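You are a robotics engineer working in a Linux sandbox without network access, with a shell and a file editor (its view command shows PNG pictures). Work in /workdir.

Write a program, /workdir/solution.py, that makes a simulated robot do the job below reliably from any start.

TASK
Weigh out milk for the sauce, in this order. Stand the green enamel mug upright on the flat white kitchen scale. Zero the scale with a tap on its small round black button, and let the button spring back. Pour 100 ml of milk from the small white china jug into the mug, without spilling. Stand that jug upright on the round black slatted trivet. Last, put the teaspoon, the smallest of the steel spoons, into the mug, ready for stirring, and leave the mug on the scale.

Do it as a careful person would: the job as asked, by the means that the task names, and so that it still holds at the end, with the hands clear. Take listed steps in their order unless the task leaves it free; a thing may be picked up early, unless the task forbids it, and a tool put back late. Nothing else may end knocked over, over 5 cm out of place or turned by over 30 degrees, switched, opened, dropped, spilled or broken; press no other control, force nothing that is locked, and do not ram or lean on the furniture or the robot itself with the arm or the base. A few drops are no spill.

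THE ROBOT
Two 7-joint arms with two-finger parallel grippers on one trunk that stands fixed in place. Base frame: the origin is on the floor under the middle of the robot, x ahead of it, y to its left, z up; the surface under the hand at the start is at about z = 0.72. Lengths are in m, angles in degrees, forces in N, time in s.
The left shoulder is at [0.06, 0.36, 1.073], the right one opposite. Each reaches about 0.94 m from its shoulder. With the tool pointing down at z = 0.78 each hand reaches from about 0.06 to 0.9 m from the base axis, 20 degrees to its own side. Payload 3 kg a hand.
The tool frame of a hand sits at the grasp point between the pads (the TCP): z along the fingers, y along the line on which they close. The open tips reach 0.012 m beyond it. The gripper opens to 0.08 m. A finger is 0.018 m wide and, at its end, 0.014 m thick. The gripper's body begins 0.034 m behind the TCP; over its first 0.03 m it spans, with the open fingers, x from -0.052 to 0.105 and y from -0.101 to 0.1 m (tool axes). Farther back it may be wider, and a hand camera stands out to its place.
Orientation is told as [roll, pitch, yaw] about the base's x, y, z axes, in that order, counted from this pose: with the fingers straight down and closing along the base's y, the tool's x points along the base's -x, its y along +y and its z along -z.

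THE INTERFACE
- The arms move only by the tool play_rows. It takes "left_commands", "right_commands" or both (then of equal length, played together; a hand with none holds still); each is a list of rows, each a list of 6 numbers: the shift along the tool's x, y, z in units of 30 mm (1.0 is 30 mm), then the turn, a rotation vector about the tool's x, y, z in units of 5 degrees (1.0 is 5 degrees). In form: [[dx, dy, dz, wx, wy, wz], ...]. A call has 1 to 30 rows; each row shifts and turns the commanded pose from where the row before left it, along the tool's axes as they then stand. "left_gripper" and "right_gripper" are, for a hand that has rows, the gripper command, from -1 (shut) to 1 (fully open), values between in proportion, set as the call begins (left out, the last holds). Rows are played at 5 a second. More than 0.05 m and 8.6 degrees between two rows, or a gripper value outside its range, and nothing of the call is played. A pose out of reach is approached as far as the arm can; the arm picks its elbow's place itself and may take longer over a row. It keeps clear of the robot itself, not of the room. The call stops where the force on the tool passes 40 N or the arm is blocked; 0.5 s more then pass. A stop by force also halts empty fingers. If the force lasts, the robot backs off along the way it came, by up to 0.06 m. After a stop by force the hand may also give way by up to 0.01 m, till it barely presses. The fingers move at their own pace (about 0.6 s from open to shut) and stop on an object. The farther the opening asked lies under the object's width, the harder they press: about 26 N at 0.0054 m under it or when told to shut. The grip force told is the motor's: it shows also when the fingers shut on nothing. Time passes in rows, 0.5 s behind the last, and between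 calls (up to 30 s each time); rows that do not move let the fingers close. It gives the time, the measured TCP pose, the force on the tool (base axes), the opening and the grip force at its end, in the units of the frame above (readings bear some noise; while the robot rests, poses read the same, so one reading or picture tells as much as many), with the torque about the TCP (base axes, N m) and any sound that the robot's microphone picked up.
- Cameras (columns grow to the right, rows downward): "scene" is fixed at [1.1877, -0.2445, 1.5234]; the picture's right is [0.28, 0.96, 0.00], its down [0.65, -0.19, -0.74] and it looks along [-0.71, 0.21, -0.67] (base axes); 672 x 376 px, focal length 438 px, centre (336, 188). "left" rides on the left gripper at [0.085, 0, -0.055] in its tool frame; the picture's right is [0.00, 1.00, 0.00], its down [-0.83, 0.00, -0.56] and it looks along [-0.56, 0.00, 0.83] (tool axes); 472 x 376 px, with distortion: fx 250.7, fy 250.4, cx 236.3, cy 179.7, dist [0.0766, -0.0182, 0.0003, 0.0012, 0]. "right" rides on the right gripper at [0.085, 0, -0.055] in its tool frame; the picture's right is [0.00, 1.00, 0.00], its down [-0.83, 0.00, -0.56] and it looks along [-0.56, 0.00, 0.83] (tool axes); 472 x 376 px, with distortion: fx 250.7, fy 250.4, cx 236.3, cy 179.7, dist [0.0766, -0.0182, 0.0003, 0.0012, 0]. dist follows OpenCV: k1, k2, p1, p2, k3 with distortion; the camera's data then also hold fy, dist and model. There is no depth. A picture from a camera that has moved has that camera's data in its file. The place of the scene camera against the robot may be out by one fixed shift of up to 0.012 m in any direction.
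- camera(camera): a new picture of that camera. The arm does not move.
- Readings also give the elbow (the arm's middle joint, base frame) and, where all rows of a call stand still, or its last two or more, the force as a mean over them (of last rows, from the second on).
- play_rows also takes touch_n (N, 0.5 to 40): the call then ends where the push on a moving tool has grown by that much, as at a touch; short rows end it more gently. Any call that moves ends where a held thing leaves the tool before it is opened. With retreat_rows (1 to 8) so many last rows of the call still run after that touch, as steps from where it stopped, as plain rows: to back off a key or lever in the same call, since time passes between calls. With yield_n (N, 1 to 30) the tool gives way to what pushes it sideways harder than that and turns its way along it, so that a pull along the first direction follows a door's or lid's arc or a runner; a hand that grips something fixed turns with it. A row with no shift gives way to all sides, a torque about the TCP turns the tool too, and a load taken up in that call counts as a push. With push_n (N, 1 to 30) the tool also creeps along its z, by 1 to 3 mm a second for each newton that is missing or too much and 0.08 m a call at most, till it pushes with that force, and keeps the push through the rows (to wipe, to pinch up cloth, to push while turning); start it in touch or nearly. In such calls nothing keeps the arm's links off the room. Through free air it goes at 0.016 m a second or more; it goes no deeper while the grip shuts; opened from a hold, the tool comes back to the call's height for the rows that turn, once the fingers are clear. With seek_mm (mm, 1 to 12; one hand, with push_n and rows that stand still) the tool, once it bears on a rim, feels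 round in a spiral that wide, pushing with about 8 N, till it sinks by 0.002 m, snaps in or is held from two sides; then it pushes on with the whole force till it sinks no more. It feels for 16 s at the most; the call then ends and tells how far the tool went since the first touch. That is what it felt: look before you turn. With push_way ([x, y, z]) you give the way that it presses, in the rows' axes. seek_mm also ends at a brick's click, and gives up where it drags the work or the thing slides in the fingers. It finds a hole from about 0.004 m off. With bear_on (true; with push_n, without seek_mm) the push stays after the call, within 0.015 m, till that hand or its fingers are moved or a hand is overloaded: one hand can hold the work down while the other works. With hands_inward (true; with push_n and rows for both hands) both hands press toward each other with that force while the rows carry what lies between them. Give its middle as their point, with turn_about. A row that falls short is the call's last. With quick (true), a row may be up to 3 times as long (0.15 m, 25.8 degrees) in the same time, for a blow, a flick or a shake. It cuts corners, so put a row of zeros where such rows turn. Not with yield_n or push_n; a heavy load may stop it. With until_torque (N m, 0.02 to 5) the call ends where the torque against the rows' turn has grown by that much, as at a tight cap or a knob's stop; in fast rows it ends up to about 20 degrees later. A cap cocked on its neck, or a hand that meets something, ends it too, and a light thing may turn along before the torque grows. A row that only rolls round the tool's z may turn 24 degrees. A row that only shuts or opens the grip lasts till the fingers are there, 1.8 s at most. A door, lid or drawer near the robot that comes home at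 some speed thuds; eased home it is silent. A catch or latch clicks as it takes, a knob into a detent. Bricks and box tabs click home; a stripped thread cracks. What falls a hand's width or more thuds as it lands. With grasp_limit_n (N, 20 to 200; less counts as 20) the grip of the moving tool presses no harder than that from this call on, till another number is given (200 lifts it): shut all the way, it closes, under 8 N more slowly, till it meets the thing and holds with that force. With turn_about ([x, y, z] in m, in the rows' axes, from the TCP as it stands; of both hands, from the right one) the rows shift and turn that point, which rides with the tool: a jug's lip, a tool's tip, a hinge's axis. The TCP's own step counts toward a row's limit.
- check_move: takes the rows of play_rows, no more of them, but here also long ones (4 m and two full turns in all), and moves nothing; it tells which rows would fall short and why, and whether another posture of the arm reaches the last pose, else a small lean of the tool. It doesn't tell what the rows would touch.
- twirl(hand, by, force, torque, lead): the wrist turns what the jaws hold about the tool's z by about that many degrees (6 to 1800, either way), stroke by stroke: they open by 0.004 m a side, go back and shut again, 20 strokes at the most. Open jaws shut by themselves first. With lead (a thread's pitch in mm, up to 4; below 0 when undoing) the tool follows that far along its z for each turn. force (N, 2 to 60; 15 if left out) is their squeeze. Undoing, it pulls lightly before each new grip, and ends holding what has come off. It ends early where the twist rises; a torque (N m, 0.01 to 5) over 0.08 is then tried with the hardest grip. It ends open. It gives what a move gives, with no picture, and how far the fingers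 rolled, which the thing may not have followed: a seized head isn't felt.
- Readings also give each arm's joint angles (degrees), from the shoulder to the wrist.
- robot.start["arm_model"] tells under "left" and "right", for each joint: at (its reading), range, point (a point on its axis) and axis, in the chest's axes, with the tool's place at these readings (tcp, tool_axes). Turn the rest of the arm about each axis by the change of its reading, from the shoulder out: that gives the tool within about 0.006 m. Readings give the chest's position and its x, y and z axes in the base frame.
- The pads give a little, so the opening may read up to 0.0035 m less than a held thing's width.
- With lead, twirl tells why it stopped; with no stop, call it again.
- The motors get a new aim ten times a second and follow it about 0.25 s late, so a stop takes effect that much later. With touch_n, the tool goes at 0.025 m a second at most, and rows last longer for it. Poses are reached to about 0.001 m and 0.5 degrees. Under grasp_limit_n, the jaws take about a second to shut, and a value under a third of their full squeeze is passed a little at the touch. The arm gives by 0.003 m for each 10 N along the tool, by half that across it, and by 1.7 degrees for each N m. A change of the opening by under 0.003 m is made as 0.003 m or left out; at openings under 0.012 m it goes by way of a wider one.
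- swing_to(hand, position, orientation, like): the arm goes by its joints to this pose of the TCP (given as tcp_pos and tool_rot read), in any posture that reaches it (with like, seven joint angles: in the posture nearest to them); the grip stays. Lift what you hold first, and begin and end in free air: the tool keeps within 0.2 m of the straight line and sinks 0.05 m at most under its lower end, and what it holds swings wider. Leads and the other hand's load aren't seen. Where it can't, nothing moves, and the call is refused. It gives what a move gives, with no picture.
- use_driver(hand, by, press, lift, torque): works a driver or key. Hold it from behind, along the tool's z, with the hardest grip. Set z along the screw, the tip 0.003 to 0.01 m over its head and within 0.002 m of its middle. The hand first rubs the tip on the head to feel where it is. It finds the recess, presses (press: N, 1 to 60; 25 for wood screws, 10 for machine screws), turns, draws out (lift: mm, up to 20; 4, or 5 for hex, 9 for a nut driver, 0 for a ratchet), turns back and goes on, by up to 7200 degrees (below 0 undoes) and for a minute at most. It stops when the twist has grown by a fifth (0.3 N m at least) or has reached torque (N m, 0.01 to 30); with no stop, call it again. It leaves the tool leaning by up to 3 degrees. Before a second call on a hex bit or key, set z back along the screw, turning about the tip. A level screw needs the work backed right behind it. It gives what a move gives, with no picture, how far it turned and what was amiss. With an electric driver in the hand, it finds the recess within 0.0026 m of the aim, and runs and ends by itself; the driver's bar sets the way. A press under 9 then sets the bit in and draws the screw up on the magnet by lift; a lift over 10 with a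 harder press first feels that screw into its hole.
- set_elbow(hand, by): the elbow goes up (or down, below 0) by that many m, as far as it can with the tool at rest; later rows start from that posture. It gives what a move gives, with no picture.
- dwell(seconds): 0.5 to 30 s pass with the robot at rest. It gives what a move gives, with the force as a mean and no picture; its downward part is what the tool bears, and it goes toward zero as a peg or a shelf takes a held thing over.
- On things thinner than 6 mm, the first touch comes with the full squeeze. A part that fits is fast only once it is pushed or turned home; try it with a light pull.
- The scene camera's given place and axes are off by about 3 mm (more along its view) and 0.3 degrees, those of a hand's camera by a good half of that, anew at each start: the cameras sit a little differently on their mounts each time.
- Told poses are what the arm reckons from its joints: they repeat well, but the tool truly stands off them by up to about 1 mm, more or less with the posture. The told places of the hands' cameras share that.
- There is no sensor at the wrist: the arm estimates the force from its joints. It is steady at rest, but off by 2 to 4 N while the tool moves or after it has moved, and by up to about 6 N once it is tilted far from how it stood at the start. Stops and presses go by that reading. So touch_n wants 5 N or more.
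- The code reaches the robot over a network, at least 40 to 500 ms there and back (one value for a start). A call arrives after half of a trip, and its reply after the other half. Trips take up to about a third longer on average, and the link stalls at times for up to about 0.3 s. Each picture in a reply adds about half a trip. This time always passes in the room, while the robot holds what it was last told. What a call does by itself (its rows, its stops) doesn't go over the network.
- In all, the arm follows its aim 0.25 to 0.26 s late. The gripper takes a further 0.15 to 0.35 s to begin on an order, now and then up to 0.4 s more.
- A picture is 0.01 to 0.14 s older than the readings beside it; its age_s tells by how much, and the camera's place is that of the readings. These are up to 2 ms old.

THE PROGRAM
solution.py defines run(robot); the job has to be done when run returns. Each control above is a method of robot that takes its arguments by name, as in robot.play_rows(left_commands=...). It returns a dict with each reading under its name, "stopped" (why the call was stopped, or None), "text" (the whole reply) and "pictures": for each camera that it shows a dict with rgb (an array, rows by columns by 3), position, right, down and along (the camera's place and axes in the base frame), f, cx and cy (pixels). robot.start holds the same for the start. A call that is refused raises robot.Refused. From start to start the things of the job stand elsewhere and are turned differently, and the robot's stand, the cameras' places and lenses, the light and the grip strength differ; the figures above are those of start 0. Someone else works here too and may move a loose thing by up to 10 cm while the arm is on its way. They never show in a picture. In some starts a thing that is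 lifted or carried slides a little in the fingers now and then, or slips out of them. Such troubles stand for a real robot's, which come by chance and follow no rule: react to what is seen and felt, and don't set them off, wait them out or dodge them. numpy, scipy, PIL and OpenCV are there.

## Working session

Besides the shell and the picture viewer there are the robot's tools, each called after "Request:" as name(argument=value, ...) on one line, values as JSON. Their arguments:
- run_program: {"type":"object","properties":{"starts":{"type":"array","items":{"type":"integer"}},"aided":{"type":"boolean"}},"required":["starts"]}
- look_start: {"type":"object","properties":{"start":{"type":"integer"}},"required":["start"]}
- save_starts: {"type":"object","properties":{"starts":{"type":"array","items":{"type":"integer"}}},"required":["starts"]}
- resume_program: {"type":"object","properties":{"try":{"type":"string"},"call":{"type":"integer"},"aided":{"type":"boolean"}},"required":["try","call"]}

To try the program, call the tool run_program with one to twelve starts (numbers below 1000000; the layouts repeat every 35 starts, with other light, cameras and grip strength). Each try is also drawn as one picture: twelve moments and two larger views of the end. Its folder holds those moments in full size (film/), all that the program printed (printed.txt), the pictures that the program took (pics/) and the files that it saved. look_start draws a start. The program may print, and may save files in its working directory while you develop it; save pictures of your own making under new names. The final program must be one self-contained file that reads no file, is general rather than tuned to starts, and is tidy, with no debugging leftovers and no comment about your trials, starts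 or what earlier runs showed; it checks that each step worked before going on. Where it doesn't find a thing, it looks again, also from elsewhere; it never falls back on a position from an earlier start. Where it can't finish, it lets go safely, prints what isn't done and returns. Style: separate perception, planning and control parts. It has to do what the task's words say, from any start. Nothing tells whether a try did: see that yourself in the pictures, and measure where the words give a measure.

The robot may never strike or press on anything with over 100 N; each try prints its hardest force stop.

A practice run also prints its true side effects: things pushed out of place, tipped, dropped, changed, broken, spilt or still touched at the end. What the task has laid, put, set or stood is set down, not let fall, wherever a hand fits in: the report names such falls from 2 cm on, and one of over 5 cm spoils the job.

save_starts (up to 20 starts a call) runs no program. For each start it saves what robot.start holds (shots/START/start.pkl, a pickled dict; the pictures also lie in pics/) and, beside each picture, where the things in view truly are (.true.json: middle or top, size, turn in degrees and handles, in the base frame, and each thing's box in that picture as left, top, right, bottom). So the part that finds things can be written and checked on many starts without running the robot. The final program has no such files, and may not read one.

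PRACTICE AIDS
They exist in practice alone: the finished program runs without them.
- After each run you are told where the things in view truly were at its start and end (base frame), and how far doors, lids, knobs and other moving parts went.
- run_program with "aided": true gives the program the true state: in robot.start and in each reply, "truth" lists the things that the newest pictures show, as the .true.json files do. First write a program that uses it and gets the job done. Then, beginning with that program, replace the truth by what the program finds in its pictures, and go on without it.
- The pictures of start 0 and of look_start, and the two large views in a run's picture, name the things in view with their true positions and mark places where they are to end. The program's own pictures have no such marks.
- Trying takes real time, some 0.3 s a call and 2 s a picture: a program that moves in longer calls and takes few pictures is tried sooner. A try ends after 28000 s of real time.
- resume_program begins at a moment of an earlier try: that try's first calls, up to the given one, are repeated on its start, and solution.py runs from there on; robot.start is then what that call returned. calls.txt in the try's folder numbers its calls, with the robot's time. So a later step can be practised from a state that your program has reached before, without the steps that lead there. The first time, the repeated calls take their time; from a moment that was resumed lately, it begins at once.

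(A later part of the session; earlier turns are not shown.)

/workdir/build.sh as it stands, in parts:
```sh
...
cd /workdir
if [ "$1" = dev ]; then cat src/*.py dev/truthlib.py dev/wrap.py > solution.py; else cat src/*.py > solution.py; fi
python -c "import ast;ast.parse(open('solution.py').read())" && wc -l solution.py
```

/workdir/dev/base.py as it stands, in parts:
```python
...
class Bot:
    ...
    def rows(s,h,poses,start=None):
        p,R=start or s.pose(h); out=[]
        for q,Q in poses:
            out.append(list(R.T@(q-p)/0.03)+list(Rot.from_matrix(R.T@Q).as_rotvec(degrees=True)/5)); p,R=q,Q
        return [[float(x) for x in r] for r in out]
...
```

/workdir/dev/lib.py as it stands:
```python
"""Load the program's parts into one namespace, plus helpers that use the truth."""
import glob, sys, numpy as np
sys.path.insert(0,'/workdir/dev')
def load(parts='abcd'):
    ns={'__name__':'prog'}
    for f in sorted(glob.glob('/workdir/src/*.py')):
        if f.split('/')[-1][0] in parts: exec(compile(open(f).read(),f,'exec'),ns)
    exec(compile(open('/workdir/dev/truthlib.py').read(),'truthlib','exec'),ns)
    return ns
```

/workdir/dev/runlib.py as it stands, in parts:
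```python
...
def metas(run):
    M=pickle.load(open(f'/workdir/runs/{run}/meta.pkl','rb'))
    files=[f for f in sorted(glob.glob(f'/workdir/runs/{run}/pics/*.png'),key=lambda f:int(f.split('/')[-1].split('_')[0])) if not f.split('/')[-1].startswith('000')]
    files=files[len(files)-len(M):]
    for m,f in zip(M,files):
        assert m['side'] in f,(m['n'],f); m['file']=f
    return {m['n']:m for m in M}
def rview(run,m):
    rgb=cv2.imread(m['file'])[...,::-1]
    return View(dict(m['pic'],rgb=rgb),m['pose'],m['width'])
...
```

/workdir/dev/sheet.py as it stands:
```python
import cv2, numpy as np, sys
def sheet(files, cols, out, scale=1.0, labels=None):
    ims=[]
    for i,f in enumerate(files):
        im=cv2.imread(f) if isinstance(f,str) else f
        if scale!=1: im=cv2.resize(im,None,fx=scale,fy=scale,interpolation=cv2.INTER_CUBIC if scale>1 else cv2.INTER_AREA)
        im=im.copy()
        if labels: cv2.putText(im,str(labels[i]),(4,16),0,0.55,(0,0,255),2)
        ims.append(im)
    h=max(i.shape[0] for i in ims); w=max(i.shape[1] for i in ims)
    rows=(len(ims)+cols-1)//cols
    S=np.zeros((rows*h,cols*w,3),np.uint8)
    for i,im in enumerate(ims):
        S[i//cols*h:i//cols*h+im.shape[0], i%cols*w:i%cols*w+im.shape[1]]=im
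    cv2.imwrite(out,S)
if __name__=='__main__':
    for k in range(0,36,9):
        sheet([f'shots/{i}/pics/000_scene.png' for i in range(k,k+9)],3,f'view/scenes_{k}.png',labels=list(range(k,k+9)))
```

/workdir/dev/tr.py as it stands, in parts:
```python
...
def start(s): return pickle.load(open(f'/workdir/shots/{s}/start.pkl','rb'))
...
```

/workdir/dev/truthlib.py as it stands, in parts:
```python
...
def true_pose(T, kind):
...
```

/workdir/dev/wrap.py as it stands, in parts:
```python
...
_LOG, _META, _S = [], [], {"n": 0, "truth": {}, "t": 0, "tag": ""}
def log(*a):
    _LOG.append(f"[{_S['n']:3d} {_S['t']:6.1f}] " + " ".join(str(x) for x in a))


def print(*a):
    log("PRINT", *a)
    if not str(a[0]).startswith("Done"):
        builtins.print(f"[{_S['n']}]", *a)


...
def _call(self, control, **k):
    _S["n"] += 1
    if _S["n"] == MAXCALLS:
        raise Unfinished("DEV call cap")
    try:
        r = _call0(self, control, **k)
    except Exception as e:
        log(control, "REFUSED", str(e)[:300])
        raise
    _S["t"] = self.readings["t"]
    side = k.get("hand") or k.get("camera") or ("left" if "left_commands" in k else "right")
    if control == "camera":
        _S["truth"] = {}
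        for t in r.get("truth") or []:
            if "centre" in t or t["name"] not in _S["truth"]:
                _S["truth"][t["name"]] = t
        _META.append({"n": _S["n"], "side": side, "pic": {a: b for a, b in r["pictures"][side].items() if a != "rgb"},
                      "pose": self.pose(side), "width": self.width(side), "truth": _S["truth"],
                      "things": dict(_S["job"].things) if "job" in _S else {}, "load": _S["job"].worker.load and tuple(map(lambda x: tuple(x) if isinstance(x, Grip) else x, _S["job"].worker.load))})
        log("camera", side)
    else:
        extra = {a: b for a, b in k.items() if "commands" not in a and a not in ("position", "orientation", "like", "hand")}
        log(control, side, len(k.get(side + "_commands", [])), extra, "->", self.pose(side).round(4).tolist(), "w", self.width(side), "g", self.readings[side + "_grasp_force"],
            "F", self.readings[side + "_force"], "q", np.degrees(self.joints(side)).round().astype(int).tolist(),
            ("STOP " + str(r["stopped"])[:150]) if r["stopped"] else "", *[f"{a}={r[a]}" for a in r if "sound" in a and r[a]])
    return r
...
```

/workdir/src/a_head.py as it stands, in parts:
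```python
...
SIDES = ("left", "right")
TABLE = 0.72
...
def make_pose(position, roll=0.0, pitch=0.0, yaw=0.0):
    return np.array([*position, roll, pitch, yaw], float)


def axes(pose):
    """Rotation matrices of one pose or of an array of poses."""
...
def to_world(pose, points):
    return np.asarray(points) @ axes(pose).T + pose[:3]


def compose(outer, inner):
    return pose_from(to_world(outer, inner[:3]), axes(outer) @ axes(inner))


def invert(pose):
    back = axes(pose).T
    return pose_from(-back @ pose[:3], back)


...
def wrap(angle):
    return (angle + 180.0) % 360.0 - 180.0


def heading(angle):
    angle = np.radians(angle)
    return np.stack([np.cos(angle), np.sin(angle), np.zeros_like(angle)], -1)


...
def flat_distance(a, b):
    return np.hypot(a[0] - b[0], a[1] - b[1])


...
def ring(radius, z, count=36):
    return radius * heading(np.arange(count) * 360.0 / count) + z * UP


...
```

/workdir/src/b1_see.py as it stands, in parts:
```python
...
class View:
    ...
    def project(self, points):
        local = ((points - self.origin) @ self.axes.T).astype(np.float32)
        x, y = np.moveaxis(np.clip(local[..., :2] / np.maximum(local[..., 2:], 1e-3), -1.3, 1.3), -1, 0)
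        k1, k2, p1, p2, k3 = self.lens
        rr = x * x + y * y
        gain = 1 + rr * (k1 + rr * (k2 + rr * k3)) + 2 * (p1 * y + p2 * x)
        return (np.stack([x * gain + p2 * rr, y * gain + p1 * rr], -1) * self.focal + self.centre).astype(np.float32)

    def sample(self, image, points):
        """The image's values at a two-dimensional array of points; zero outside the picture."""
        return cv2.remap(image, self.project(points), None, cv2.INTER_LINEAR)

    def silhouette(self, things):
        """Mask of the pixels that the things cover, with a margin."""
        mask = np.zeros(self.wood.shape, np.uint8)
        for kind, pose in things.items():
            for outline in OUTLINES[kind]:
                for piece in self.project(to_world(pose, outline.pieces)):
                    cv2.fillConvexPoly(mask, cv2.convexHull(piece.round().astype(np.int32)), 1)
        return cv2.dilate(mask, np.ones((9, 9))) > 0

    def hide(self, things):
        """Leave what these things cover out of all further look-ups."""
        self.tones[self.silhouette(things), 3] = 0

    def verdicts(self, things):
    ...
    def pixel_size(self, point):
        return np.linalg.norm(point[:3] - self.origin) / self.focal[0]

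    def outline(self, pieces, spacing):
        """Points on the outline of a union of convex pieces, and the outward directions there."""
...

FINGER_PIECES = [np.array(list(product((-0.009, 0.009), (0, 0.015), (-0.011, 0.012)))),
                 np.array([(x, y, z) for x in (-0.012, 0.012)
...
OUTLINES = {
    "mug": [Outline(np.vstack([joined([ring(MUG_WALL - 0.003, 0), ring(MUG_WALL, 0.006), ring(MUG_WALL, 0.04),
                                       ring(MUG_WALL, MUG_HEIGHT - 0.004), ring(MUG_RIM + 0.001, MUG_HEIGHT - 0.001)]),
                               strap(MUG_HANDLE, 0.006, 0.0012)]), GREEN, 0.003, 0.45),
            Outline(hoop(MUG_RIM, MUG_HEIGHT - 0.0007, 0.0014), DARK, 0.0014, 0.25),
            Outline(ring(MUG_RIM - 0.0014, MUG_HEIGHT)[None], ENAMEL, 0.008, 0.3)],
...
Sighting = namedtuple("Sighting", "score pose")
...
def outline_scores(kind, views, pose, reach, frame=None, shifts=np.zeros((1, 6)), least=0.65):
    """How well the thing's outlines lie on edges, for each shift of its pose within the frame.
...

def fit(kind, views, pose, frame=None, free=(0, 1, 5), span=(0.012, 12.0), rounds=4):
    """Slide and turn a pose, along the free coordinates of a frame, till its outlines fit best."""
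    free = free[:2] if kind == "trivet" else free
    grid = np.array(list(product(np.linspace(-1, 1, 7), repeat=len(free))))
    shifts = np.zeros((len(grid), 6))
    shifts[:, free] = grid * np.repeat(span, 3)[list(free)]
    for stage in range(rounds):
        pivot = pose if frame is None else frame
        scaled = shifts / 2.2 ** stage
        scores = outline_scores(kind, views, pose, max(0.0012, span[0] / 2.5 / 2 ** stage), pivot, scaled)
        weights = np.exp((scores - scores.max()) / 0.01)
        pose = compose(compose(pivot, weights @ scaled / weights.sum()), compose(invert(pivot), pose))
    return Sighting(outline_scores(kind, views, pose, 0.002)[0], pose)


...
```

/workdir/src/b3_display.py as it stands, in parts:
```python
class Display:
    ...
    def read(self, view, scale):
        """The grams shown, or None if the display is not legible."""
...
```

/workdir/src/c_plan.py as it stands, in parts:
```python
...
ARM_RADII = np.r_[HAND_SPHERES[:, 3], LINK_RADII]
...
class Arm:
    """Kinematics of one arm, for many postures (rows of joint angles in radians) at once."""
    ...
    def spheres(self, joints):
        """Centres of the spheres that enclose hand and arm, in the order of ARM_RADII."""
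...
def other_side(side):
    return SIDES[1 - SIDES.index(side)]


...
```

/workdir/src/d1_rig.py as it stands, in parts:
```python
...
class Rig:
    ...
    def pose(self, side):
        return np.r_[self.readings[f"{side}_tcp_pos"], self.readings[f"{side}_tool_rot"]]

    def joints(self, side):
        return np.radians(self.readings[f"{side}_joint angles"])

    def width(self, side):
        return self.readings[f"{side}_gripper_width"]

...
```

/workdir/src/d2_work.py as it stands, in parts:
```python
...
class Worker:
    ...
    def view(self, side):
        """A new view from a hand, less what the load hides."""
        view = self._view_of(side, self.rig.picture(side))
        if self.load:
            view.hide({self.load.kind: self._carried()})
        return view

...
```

View /workdir/view/a.png

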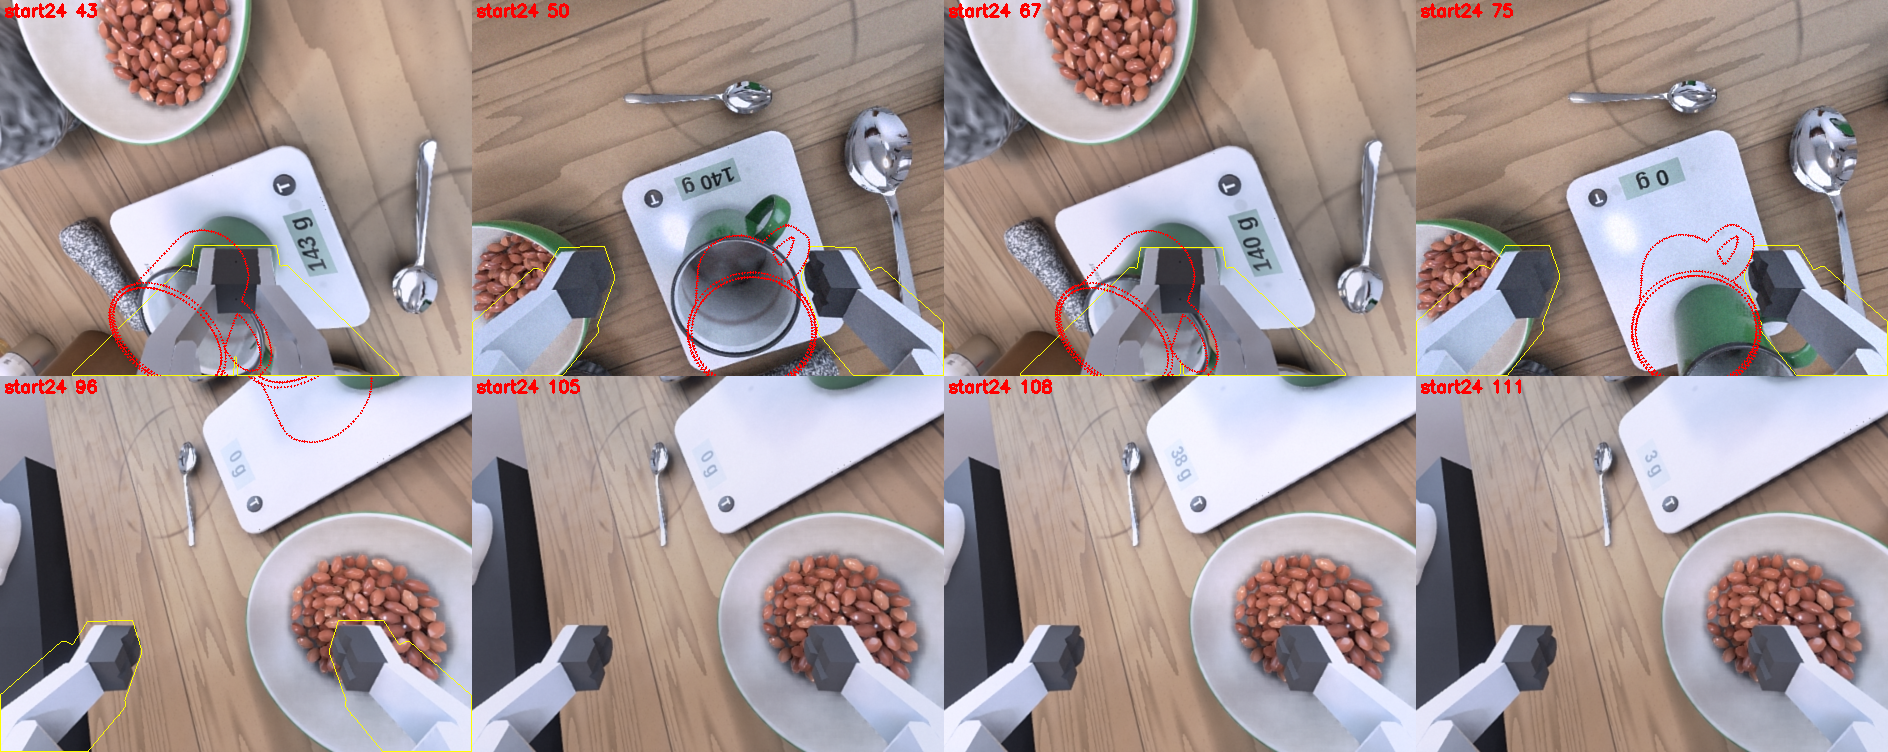

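```bash
cd /workdir && python - <<'E'
def sub(f, *pairs):
    s=open(f).read()
    for a,b in pairs:
        assert s.count(a)==1,(f,a,s.count(a))
        s=s.replace(a,b)
    open(f,'w').write(s)
open('dev/sub.py','w').write('''def sub(f, *pairs):
    s=open(f).read()
    for a,b in pairs:
        assert s.count(a)==1,(f,a,s.count(a))
        s=s.replace(a,b)
    open(f,'w').write(s)
''')
sub('dev/wrap.py',('''"pose": self.pose(side), "width": self.width(side), "truth": _S["truth"],''','''"pose": self.pose(side), "width": self.width(side), "truth": _S["truth"],
                      "poses": {s: self.pose(s) for s in SIDES}, "joints": {s: self.joints(s) for s in SIDES},'''))
E
cd dev && cat > t_gl.py <<'E'
from runlib import *
import re
def poses_from_log(run):
    out={}; cur={}
    for l in open(f'/workdir/runs/{run}/log.txt'):
        m=re.match(r'\[ *(\d+) +[\d.]+\] (play_rows|swing_to) (left|right) .*-> (\[[^\]]*\])',l)
        if m: cur[m[3]]=np.array(eval(m[4]))
        m=re.match(r'\[ *(\d+) ',l)
        if m: out[int(m[1])]=dict(cur)
    return out
for run in sys.argv[2:]:
    kind=sys.argv[1]
    M=metas(run); P=poses_from_log(run); last=None
    for n,m in M.items():
        if m['load'] and m['load'][1]==kind: continue
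        t=true_pose(m['truth'],kind)
        if t is None or (kind=='mug' and t[2]<0.73): continue
        key=tuple(m['pose'].round(2)[:3]),m['side']
        if key==last and n%3: continue
        last=key
        v=rview(run,m)
        if m['load']: v.hide({m['load'][1]:compose(P[n][m['load'][0]],invert(m['load'][3]))})
        pts,out=v.outline(to_world(t,OUTLINES[kind][0].pieces),0.002)
        share=(v.sample(v.tones,pts[None])[...,3]>0.999).mean() if len(pts) else 0
        if share<0.08: continue
        g=lambda p: outline_scores(kind,[v],p,0.004,least=0.15)[0]
        f=fit(kind,[v],t)
        print(run[-7:],n,m['side'][0],m['load'] and m['load'][1],'share %.2f'%share,'glimpse %.2f'%g(t),'off',[round(float(max(g(t+np.r_[d*heading(a),0,0,0]) for a in range(0,360,45))),2) for d in (0.012,0.025,0.06)],'fit %.2f'%f.score,((f.pose-t)[:2]*1000).round(0),round(wrap(f.pose[5]-t[5])))
E
python t_gl.py mug 011_start9 011_start24 011_start13 | awk 'NR%2==0' | head -70
```

```text
_start9 37 l None share 0.70 glimpse 0.47 off [0.16, 0.11, 0.07] fit 0.53 [-1.  2.] 0
_start9 50 l None share 0.69 glimpse 0.47 off [0.18, 0.13, 0.08] fit 0.54 [-1.  2.] 0
_start9 63 r jug share 0.61 glimpse 0.65 off [0.4, 0.37, 0.23] fit 0.46 [-5. -1.] -7
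_start9 67 r jug share 0.52 glimpse 0.32 off [0.07, 0.18, 0.06] fit 0.40 [-1.  1.] 1
_start9 72 l jug share 0.42 glimpse 0.28 off [0.4, 0.18, 0.13] fit 0.34 [-4.  5.] 1
_start9 78 l jug share 0.42 glimpse 0.29 off [0.45, 0.18, 0.14] fit 0.34 [-4.  5.] 1
_start9 84 l jug share 0.42 glimpse 0.29 off [0.41, 0.18, 0.11] fit 0.34 [-4.  5.] 1
_start9 90 l jug share 0.42 glimpse 0.29 off [0.42, 0.19, 0.13] fit 0.34 [-4.  5.] 1
_start9 96 l jug share 0.42 glimpse 0.30 off [0.43, 0.19, 0.15] fit 0.34 [-4.  5.] 0
_start9 102 l jug share 0.42 glimpse 0.28 off [0.43, 0.18, 0.13] fit 0.35 [-4.  4.] 1
_start9 108 l jug share 0.42 glimpse 0.29 off [0.42, 0.19, 0.15] fit 0.34 [-4.  4.] 0
_start9 114 l jug share 0.42 glimpse 0.29 off [0.4, 0.2, 0.13] fit 0.33 [-5.  4.] 0
_start9 120 l jug share 0.42 glimpse 0.30 off [0.38, 0.19, 0.13] fit 0.33 [-4.  5.] 1
_start9 126 l jug share 0.42 glimpse 0.31 off [0.4, 0.2, 0.13] fit 0.33 [-4.  4.] 1
_start9 134 r jug share 0.53 glimpse 0.34 off [0.06, 0.2, 0.05] fit 0.41 [-2.  1.] 1
_start9 166 l spoon share 0.59 glimpse 0.65 off [0.42, 0.23, 0.06] fit 0.53 [-1.  3.] 0
start24 38 l None share 0.84 glimpse 0.46 off [0.18, 0.13, 0.07] fit 0.63 [-2.  1.] -1
start24 50 l None share 1.00 glimpse 0.36 off [0.17, 0.08, 0.11] fit 0.64 [-2.  1.] 0
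start24 62 l None share 0.94 glimpse 0.37 off [0.12, 0.1, 0.12] fit 0.62 [-2.  1.] 0
start24 75 l None share 0.30 glimpse 0.56 off [0.42, 0.26, 0.08] fit 0.33 [-2.  2.] -1
start24 93 l jug share 0.60 glimpse 0.26 off [0.19, 0.11, 0.13] fit 0.58 [0. 3.] 1
start24 98 l jug share 0.20 glimpse 0.25 off [0.13, 0.19, 0.1] fit 0.10 [3. 3.] 4
start24 102 r jug share 0.15 glimpse 0.37 off [0.26, 0.14, 0.03] fit 0.09 [-1. -0.] -4
start24 108 r jug share 0.13 glimpse 0.31 off [0.24, 0.12, 0.02] fit 0.08 [-2. -1.] -3
start24 114 l jug share 0.28 glimpse 0.39 off [0.45, 0.08, 0.06] fit 0.17 [9. 9.] 10
start24 120 l jug share 0.43 glimpse 0.24 off [0.06, 0.07, 0.04] fit 0.43 [-0.  3.] 0
start24 138 l jug share 0.43 glimpse 0.24 off [0.06, 0.08, 0.07] fit 0.44 [-0.  3.] 0
start13 39 l None share 0.70 glimpse 0.43 off [0.13, 0.11, 0.06] fit 0.60 [-2.  2.] 0
start13 52 l None share 0.67 glimpse 0.41 off [0.15, 0.12, 0.07] fit 0.57 [-3.  2.] 0
start13 74 l jug share 0.79 glimpse 0.43 off [0.47, 0.18, 0.16] fit 0.63 [-5.  5.] 7
start13 80 l jug share 1.00 glimpse 0.38 off [0.45, 0.15, 0.15] fit 0.65 [-5.  5.] 6
start13 86 l jug share 1.00 glimpse 0.39 off [0.45, 0.13, 0.13] fit 0.65 [-5.  5.] 6
start13 89 l jug share 1.00 glimpse 0.38 off [0.46, 0.13, 0.12] fit 0.65 [-5.  5.] 7
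start13 92 l jug share 1.00 glimpse 0.40 off [0.45, 0.14, 0.12] fit 0.65 [-5.  5.] 7
start13 95 l jug share 0.98 glimpse 0.39 off [0.46, 0.15, 0.11] fit 0.64 [-5.  5.] 7
start13 98 l jug share 0.97 glimpse 0.38 off [0.46, 0.14, 0.13] fit 0.64 [-5.  5.] 7
start13 101 l jug share 1.00 glimpse 0.38 off [0.44, 0.13, 0.14] fit 0.63 [-5.  5.] 7
start13 104 l jug share 1.00 glimpse 0.37 off [0.45, 0.13, 0.13] fit 0.63 [-5.  5.] 7
start13 107 l jug share 1.00 glimpse 0.35 off [0.45, 0.13, 0.14] fit 0.62 [-5.  5.] 7
start13 110 l jug share 1.00 glimpse 0.35 off [0.46, 0.13, 0.15] fit 0.63 [-5.  5.] 6
start13 115 r jug share 0.08 glimpse 0.22 off [0.1, 0.03, 0.04] fit 0.08 [-1. -0.] 0
start13 119 l jug share 0.93 glimpse 0.36 off [0.36, 0.12, 0.11] fit 0.51 [-5.  5.] 7
start13 125 l jug share 0.92 glimpse 0.31 off [0.36, 0.14, 0.12] fit 0.50 [-4.  5.] 7
start13 131 l jug share 0.92 glimpse 0.29 off [0.36, 0.15, 0.12] fit 0.49 [-4.  5.] 7
start13 135 l jug share 1.00 glimpse 0.34 off [0.45, 0.15, 0.12] fit 0.63 [-5.  5.] 6
start13 161 l None share 0.11 glimpse 0.28 off [0.2, 0.1, 0.0] fit 0.07 [-3.  1.] 3
start13 171 l spoon share 1.00 glimpse 0.64 off [0.22, 0.09, 0.06] fit 0.68 [-1. -0.] 0
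start13 180 l spoon share 0.59 glimpse 0.50 off [0.16, 0.11, 0.1] fit 0.54 [-1. -1.] -2
start13 189 l None share 0.13 glimpse 0.34 off [0.19, 0.13, 0.02] fit 0.08 [-2. -1.] 2
start13 193 r None share 1.00 glimpse 0.48 off [0.45, 0.22, 0.03] fit 0.63 [-6. -3.] -2
start13 198 r None share 0.16 glimpse 0.34 off [0.49, 0.28, 0.13] fit 0.19 [-4. -6.] -3
start13 246 l None share 0.64 glimpse 0.52 off [0.39, 0.2, 0.05] fit 0.56 [-4.  5.] 6
start13 249 l None share 1.00 glimpse 0.43 off [0.17, 0.09, 0.06] fit 0.53 [-2.  2.] -1
start13 255 l None share 0.59 glimpse 0.41 off [0.22, 0.16, 0.2] fit 0.48 [-1.  3.] 0
```

```bash
cd /workdir/dev && cat > t_lens.py <<'E'
from runlib import *
for run in sys.argv[1:]:
    M=metas(run); rows=[]; last=None
    for n,m in M.items():
        key=tuple(m['pose'].round(2)[:3]),m['side']
        if key==last or (m['load'] and m['load'][0]==m['side']): continue
        last=key
        T=m['truth']
        v=rview(run,m); lens=list(v.lens)
        for kind in ('scale','trivet'):
            t=true_pose(T,kind) if kind=='trivet' else (make_pose((T['kitchen scale pan']['top'][0]-0.018,T['kitchen scale pan']['top'][1],TABLE)) if 'kitchen scale pan' in T else None)
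            if t is None or v.pixel_size(t)>0.0016: continue
            v.lens=lens
            f=fit(kind,[v],t,span=(0.005,2))
            if f.score<0.6: continue
            out=[]
            for gain in (-1,0,0.5,1,1.5,2):
                v.lens=[k*gain for k in lens]
                f=fit(kind,[v],t,span=(0.005,2)); out.append(outline_scores(kind,[v],f.pose,0.0005)[0])
            rows.append(out)
        if len(rows)>14: break
    print(run,len(rows),lens,np.mean(rows,0).round(3), m['pic'].get('model'))
E
python t_lens.py 011_start9 011_start24 011_start13 011_start0; cat ../runs/011_start9/pics/003_left.json
```

```text
011_start9 6 [0.0766, -0.0182, 0.0003, 0.0012, 0.0] [0.538 0.661 0.733 0.73  0.648 0.584] radial
011_start24 10 [0.0766, -0.0182, 0.0003, 0.0012, 0.0] [0.637 0.763 0.807 0.817 0.759 0.715] radial
011_start13 7 [0.0766, -0.0182, 0.0003, 0.0012, 0.0] [0.616 0.769 0.788 0.718 0.618 0.555] radial
011_start0 0 [0.0766, -0.0182, 0.0003, 0.0012, 0.0] nan radial
{"position": [0.29, 0.4689, 1.2012], "right": [-0.0792, 0.9407, -0.3298], "down": [0.9315, 0.1876, 0.3115], "along": [0.3549, -0.2826, -0.8912], "f": 250.7, "cx": 236.3, "cy": 179.7, "fy": 250.4, "dist": [0.0766, -0.0182, 0.0003, 0.0012, 0], "model": "radial", "age_s": 0.039}
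numpy/_core/fromnumeric.py:3860: RuntimeWarning: Mean of empty slice.
  return _methods._mean(a, axis=axis, dtype=dtype,
numpy/_core/_methods.py:144: RuntimeWarning: invalid value encountered in scalar divide
  ret = ret.dtype.type(ret / rcount)
```

```bash
cd /workdir && python - <<'E'
import sys; sys.path.insert(0,'dev')
from sub import sub
sub('src/b1_see.py',
('''    def silhouette(self, things):
        """Mask of the pixels that the things cover, with a margin."""
        mask = np.zeros(self.wood.shape, np.uint8)
        for kind, pose in things.items():
            for outline in OUTLINES[kind]:
                for piece in self.project(to_world(pose, outline.pieces)):
                    cv2.fillConvexPoly(mask, cv2.convexHull(piece.round().astype(np.int32)), 1)
        return cv2.dilate(mask, np.ones((9, 9))) > 0

    def hide(self, things):
        """Leave what these things cover out of all further look-ups."""
        self.tones[self.silhouette(things), 3] = 0
''','''    def silhouette(self, things, balls=()):
        """Mask of the pixels that the things and the balls (centre, radius) cover, with a margin."""
        shapes = [to_world(pose, outline.pieces) for kind, pose in things.items() for outline in OUTLINES[kind]]
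        shapes += [[centre + radius * BALL] for centre, radius in balls if (centre - self.origin) @ self.axes[2] > radius]
        mask = np.zeros(self.wood.shape, np.uint8)
        for shape in shapes:
            for piece in self.project(np.array(shape)):
                cv2.fillConvexPoly(mask, cv2.convexHull(piece.round().astype(np.int32)), 1)
        return cv2.dilate(mask, np.ones((9, 9))) > 0

    def hide(self, things, balls=()):
        """Leave what the things and the balls cover out of all further look-ups."""
        self.tones[self.silhouette(things, balls), 3] = 0

    def share_shown(self, kind, pose):
        """The share of a thing's outline that is in view."""
        points = self.outline(to_world(pose, OUTLINES[kind][0].pieces), 0.003)[0]
        return (self.sample(self.tones, points[None])[..., 3] > 0.999).mean() if len(points) else 0.0
'''),
('''FINGER_PIECES = [''','''BALL = np.vstack([ring(np.sqrt(1 - z * z), z, 10) for z in (-0.9, -0.5, 0, 0.5, 0.9)])
FINGER_PIECES = ['''),
('span=(0.012, 12.0), rounds=4):','span=(0.012, 12.0), rounds=4, least=0.65):'),
('2 ** stage), pivot, scaled)','2 ** stage), pivot, scaled, least)'),
('return Sighting(outline_scores(kind, views, pose, 0.002)[0], pose)','return Sighting(outline_scores(kind, views, pose, 0.002, least=least)[0], pose)'))
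E
cd dev && cat >> runlib.py <<'E'

import re
def states_from_log(run):
    out={}; cur={}
    for l in open(f'/workdir/runs/{run}/log.txt'):
        m=re.match(r'\[ *(\d+) +[\d.]+\] (play_rows|swing_to) (left|right) .*-> (\[[^\]]*\]).* q (\[[^\]]*\])',l)
        if m: cur[m[3]]=(np.array(eval(m[4])),np.radians(eval(m[5])))
        m=re.match(r'\[ *(\d+) ',l)
        if m: out[int(m[1])]=dict(cur)
    return out
_st=pickle.load(open('/workdir/shots/0/start.pkl','rb'))
ARMS={s:Arm(_st['arm_model'][s],np.array(_st['chest position']),np.array(_st['chest axes'])) for s in SIDES}
def masked(run,m,S):
    v=rview(run,m); o=other_side(m['side']); S=S[m['n']]
    v.hide({m['load'][1]:compose(S[m['load'][0]][0],invert(m['load'][3]))} if m['load'] else {},
           zip(ARMS[o].spheres(S[o][1][None])[0],ARM_RADII) if o in S else ())
    return v
E
cat > t_gl.py <<'E'
from runlib import *
kind=sys.argv[1]
for run in sys.argv[2:]:
    M=metas(run); S=states_from_log(run); last=None
    for n,m in M.items():
        if m['load'] and m['load'][1]==kind: continue
        t=true_pose(m['truth'],kind) if kind!='scale' else m['things'].get('scale')
        if t is None or (kind=='mug' and t[2]<0.73): continue
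        key=tuple(m['pose'].round(2)[:3]),m['side']
        if m['load'] and m['load'][1]=='jug' and m['load'][0]!=m['side']:
            if n%12>2: continue
        elif key==last or (kind!='mug' and not m['load']): continue
        last=key
        v=masked(run,m,S); share=v.share_shown(kind,t)
        if share<0.1: continue
        f=fit(kind,[v],t,least=0.2,rounds=3)
        off=[]
        for d in (0.025,0.06):
            best=0
            for a in range(0,360,90):
                p=t+np.r_[d*heading(a+20),0,0,0]
                if v.share_shown(kind,p)<0.2: continue
                g=fit(kind,[v],p,least=0.2,rounds=3)
                if flat_distance(g.pose,p)<0.014: best=max(best,g.score)
            off.append(round(float(best),2))
        print(run[-7:],n,m['side'][0],m['load'] and m['load'][1],'share %.2f'%share,'fit %.2f'%f.score,'%.0f mm'%(1000*flat_distance(f.pose,t)),'off',off)
E
OMP_NUM_THREADS=1 python t_gl.py mug 011_start9 011_start24 011_start13 | head -70 | paste - - | column -t | cut -c1-200
```

```text
bash: column: command not found
```

```bash
cd /workdir/dev && OMP_NUM_THREADS=1 python t_gl.py mug 011_start9 011_start24 011_start13 | sed 's/share//; s/None/-/' | paste - - | cut -c1-200; echo;  OMP_NUM_THREADS=1 python t_gl.py scale 011_start24 011_start13 008_start0 | grep " mug " | sed 's/share//; s/None/-/' | paste - - 
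```

```text
_start9 33 l -  1.00 fit 0.56 1 mm off [0.06, 0.07]	_start9 37 l -  0.70 fit 0.54 2 mm off [0.11, 0.09]
_start9 42 r -  1.00 fit 0.57 3 mm off [0.11, 0.07]	_start9 50 l -  0.69 fit 0.56 2 mm off [0.12, 0.09]
_start9 55 r -  0.12 fit 0.22 5 mm off [0.0, 0.03]	_start9 63 r jug  0.62 fit 0.79 6 mm off [0.52, 0.19]
_start9 65 r jug  0.65 fit 0.64 3 mm off [0.0, 0.08]	_start9 67 r jug  0.52 fit 0.57 1 mm off [0.15, 0.11]
_start9 72 l jug  0.42 fit 0.74 6 mm off [0.22, 0.14]	_start9 84 l jug  0.42 fit 0.74 6 mm off [0.16, 0.15]
_start9 96 l jug  0.42 fit 0.73 6 mm off [0.16, 0.12]	_start9 108 l jug  0.42 fit 0.74 6 mm off [0.18, 0.13]
_start9 120 l jug  0.42 fit 0.73 6 mm off [0.17, 0.18]	_start9 134 r jug  0.52 fit 0.57 2 mm off [0.15, 0.12]
_start9 166 l spoon  0.59 fit 0.75 3 mm off [0.0, 0.08]	start24 33 r -  1.00 fit 0.59 1 mm off [0.09, 0.09]
start24 38 l -  0.84 fit 0.63 2 mm off [0.13, 0.06]	start24 43 r -  0.28 fit 0.54 3 mm off [0.23, 0.12]
start24 50 l -  1.00 fit 0.64 2 mm off [0.0, 0.1]	start24 55 r -  0.28 fit 0.55 4 mm off [0.22, 0.11]
start24 62 l -  0.94 fit 0.62 2 mm off [0.16, 0.0]	start24 67 r -  0.25 fit 0.47 3 mm off [0.1, 0.14]
start24 75 l -  0.31 fit 0.75 3 mm off [0.23, 0.08]	start24 91 l jug  0.60 fit 0.68 3 mm off [0.16, 0.1]
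start24 96 r jug  0.15 fit 0.30 1 mm off [0.0, 0.01]	start24 98 l jug  0.21 fit 0.28 4 mm off [0.2, 0.06]
start24 108 r jug  0.12 fit 0.27 2 mm off [0.0, 0.01]	start24 110 l jug  0.11 fit 0.27 3 mm off [0.26, 0.15]
start24 114 l jug  0.27 fit 0.40 11 mm off [0.23, 0.02]	start24 118 l jug  0.34 fit 0.41 12 mm off [0.0, 0.08]
start24 120 l jug  0.44 fit 0.64 3 mm off [0.2, 0.1]	start24 138 l jug  0.44 fit 0.64 3 mm off [0.19, 0.09]
start13 35 l -  1.00 fit 0.56 1 mm off [0.15, 0.09]	start13 39 l -  0.70 fit 0.58 3 mm off [0.14, 0.1]
start13 44 r -  0.27 fit 0.68 5 mm off [0.0, 0.1]	start13 52 l -  0.66 fit 0.60 4 mm off [0.13, 0.11]
start13 69 r jug  0.50 fit 0.51 0 mm off [0.19, 0.11]	start13 74 l jug  0.79 fit 0.63 7 mm off [0.0, 0.13]
start13 86 l jug  1.00 fit 0.65 7 mm off [0.0, 0.07]	start13 91 r jug  0.15 fit 0.33 8 mm off [0.0, 0.0]
start13 97 r jug  0.11 fit 0.28 2 mm off [0.0, 0.0]	start13 98 l jug  0.97 fit 0.64 7 mm off [0.0, 0.08]
start13 100 r jug  0.12 fit 0.33 5 mm off [0.0, 0.0]	start13 103 r jug  0.11 fit 0.33 0 mm off [0.0, 0.0]
start13 110 l jug  0.91 fit 0.63 7 mm off [0.0, 0.08]	start13 122 l jug  0.59 fit 0.84 7 mm off [0.0, 0.09]
start13 139 r jug  0.49 fit 0.55 0 mm off [0.15, 0.11]	start13 161 l -  0.11 fit 0.23 3 mm off [0.0, 0.0]
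start13 169 l spoon  0.17 fit 0.35 3 mm off [0.0, 0.0]	start13 171 l spoon  1.00 fit 0.68 1 mm off [0.12, 0.11]
start13 178 l spoon  0.59 fit 0.58 1 mm off [0.12, 0.16]	start13 180 l spoon  0.59 fit 0.59 1 mm off [0.21, 0.15]
start13 182 l spoon  0.13 fit 0.25 3 mm off [0.0, 0.16]	start13 189 l -  0.13 fit 0.26 2 mm off [0.0, 0.18]
start13 192 l -  0.83 fit 0.59 5 mm off [0.0, 0.11]	start13 193 r -  1.00 fit 0.63 7 mm off [0.0, 0.07]
start13 195 l -  0.83 fit 0.54 3 mm off [0.0, 0.08]	start13 198 r -  0.16 fit 0.64 7 mm off [0.0, 0.07]
start13 210 l spoon  0.16 fit 0.34 3 mm off [0.0, 0.0]	start13 246 l -  0.64 fit 0.65 6 mm off [0.22, 0.09]
start13 247 r -  1.00 fit 0.64 7 mm off [0.0, 0.06]	start13 249 l -  1.00 fit 0.53 3 mm off [0.16, 0.06]
start13 252 r -  0.44 fit 0.67 5 mm off [0.0, 0.16]	start13 255 l -  0.59 fit 0.61 4 mm off [0.0, 0.09]

start24 23 r mug  0.66 fit 0.82 3 mm off [0.0, 0.0]	start24 25 r mug  0.38 fit 0.72 2 mm off [0.6, 0.0]
start24 27 r mug  0.25 fit 0.74 3 mm off [0.71, 0.1]	start13 19 l mug  0.36 fit 0.76 10 mm off [0.0, 0.19]
start13 21 l mug  0.49 fit 0.63 3 mm off [0.33, 0.0]	start13 23 l mug  0.49 fit 0.71 3 mm off [0.33, 0.0]
start13 25 l mug  0.71 fit 0.91 3 mm off [0.33, 0.12]	start13 27 l mug  0.42 fit 0.97 3 mm off [0.64, 0.0]
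start13 29 l mug  0.37 fit 0.94 4 mm off [0.55, 0.0]	_start0 21 l mug  0.63 fit 0.90 2 mm off [0.4, 0.0]
```

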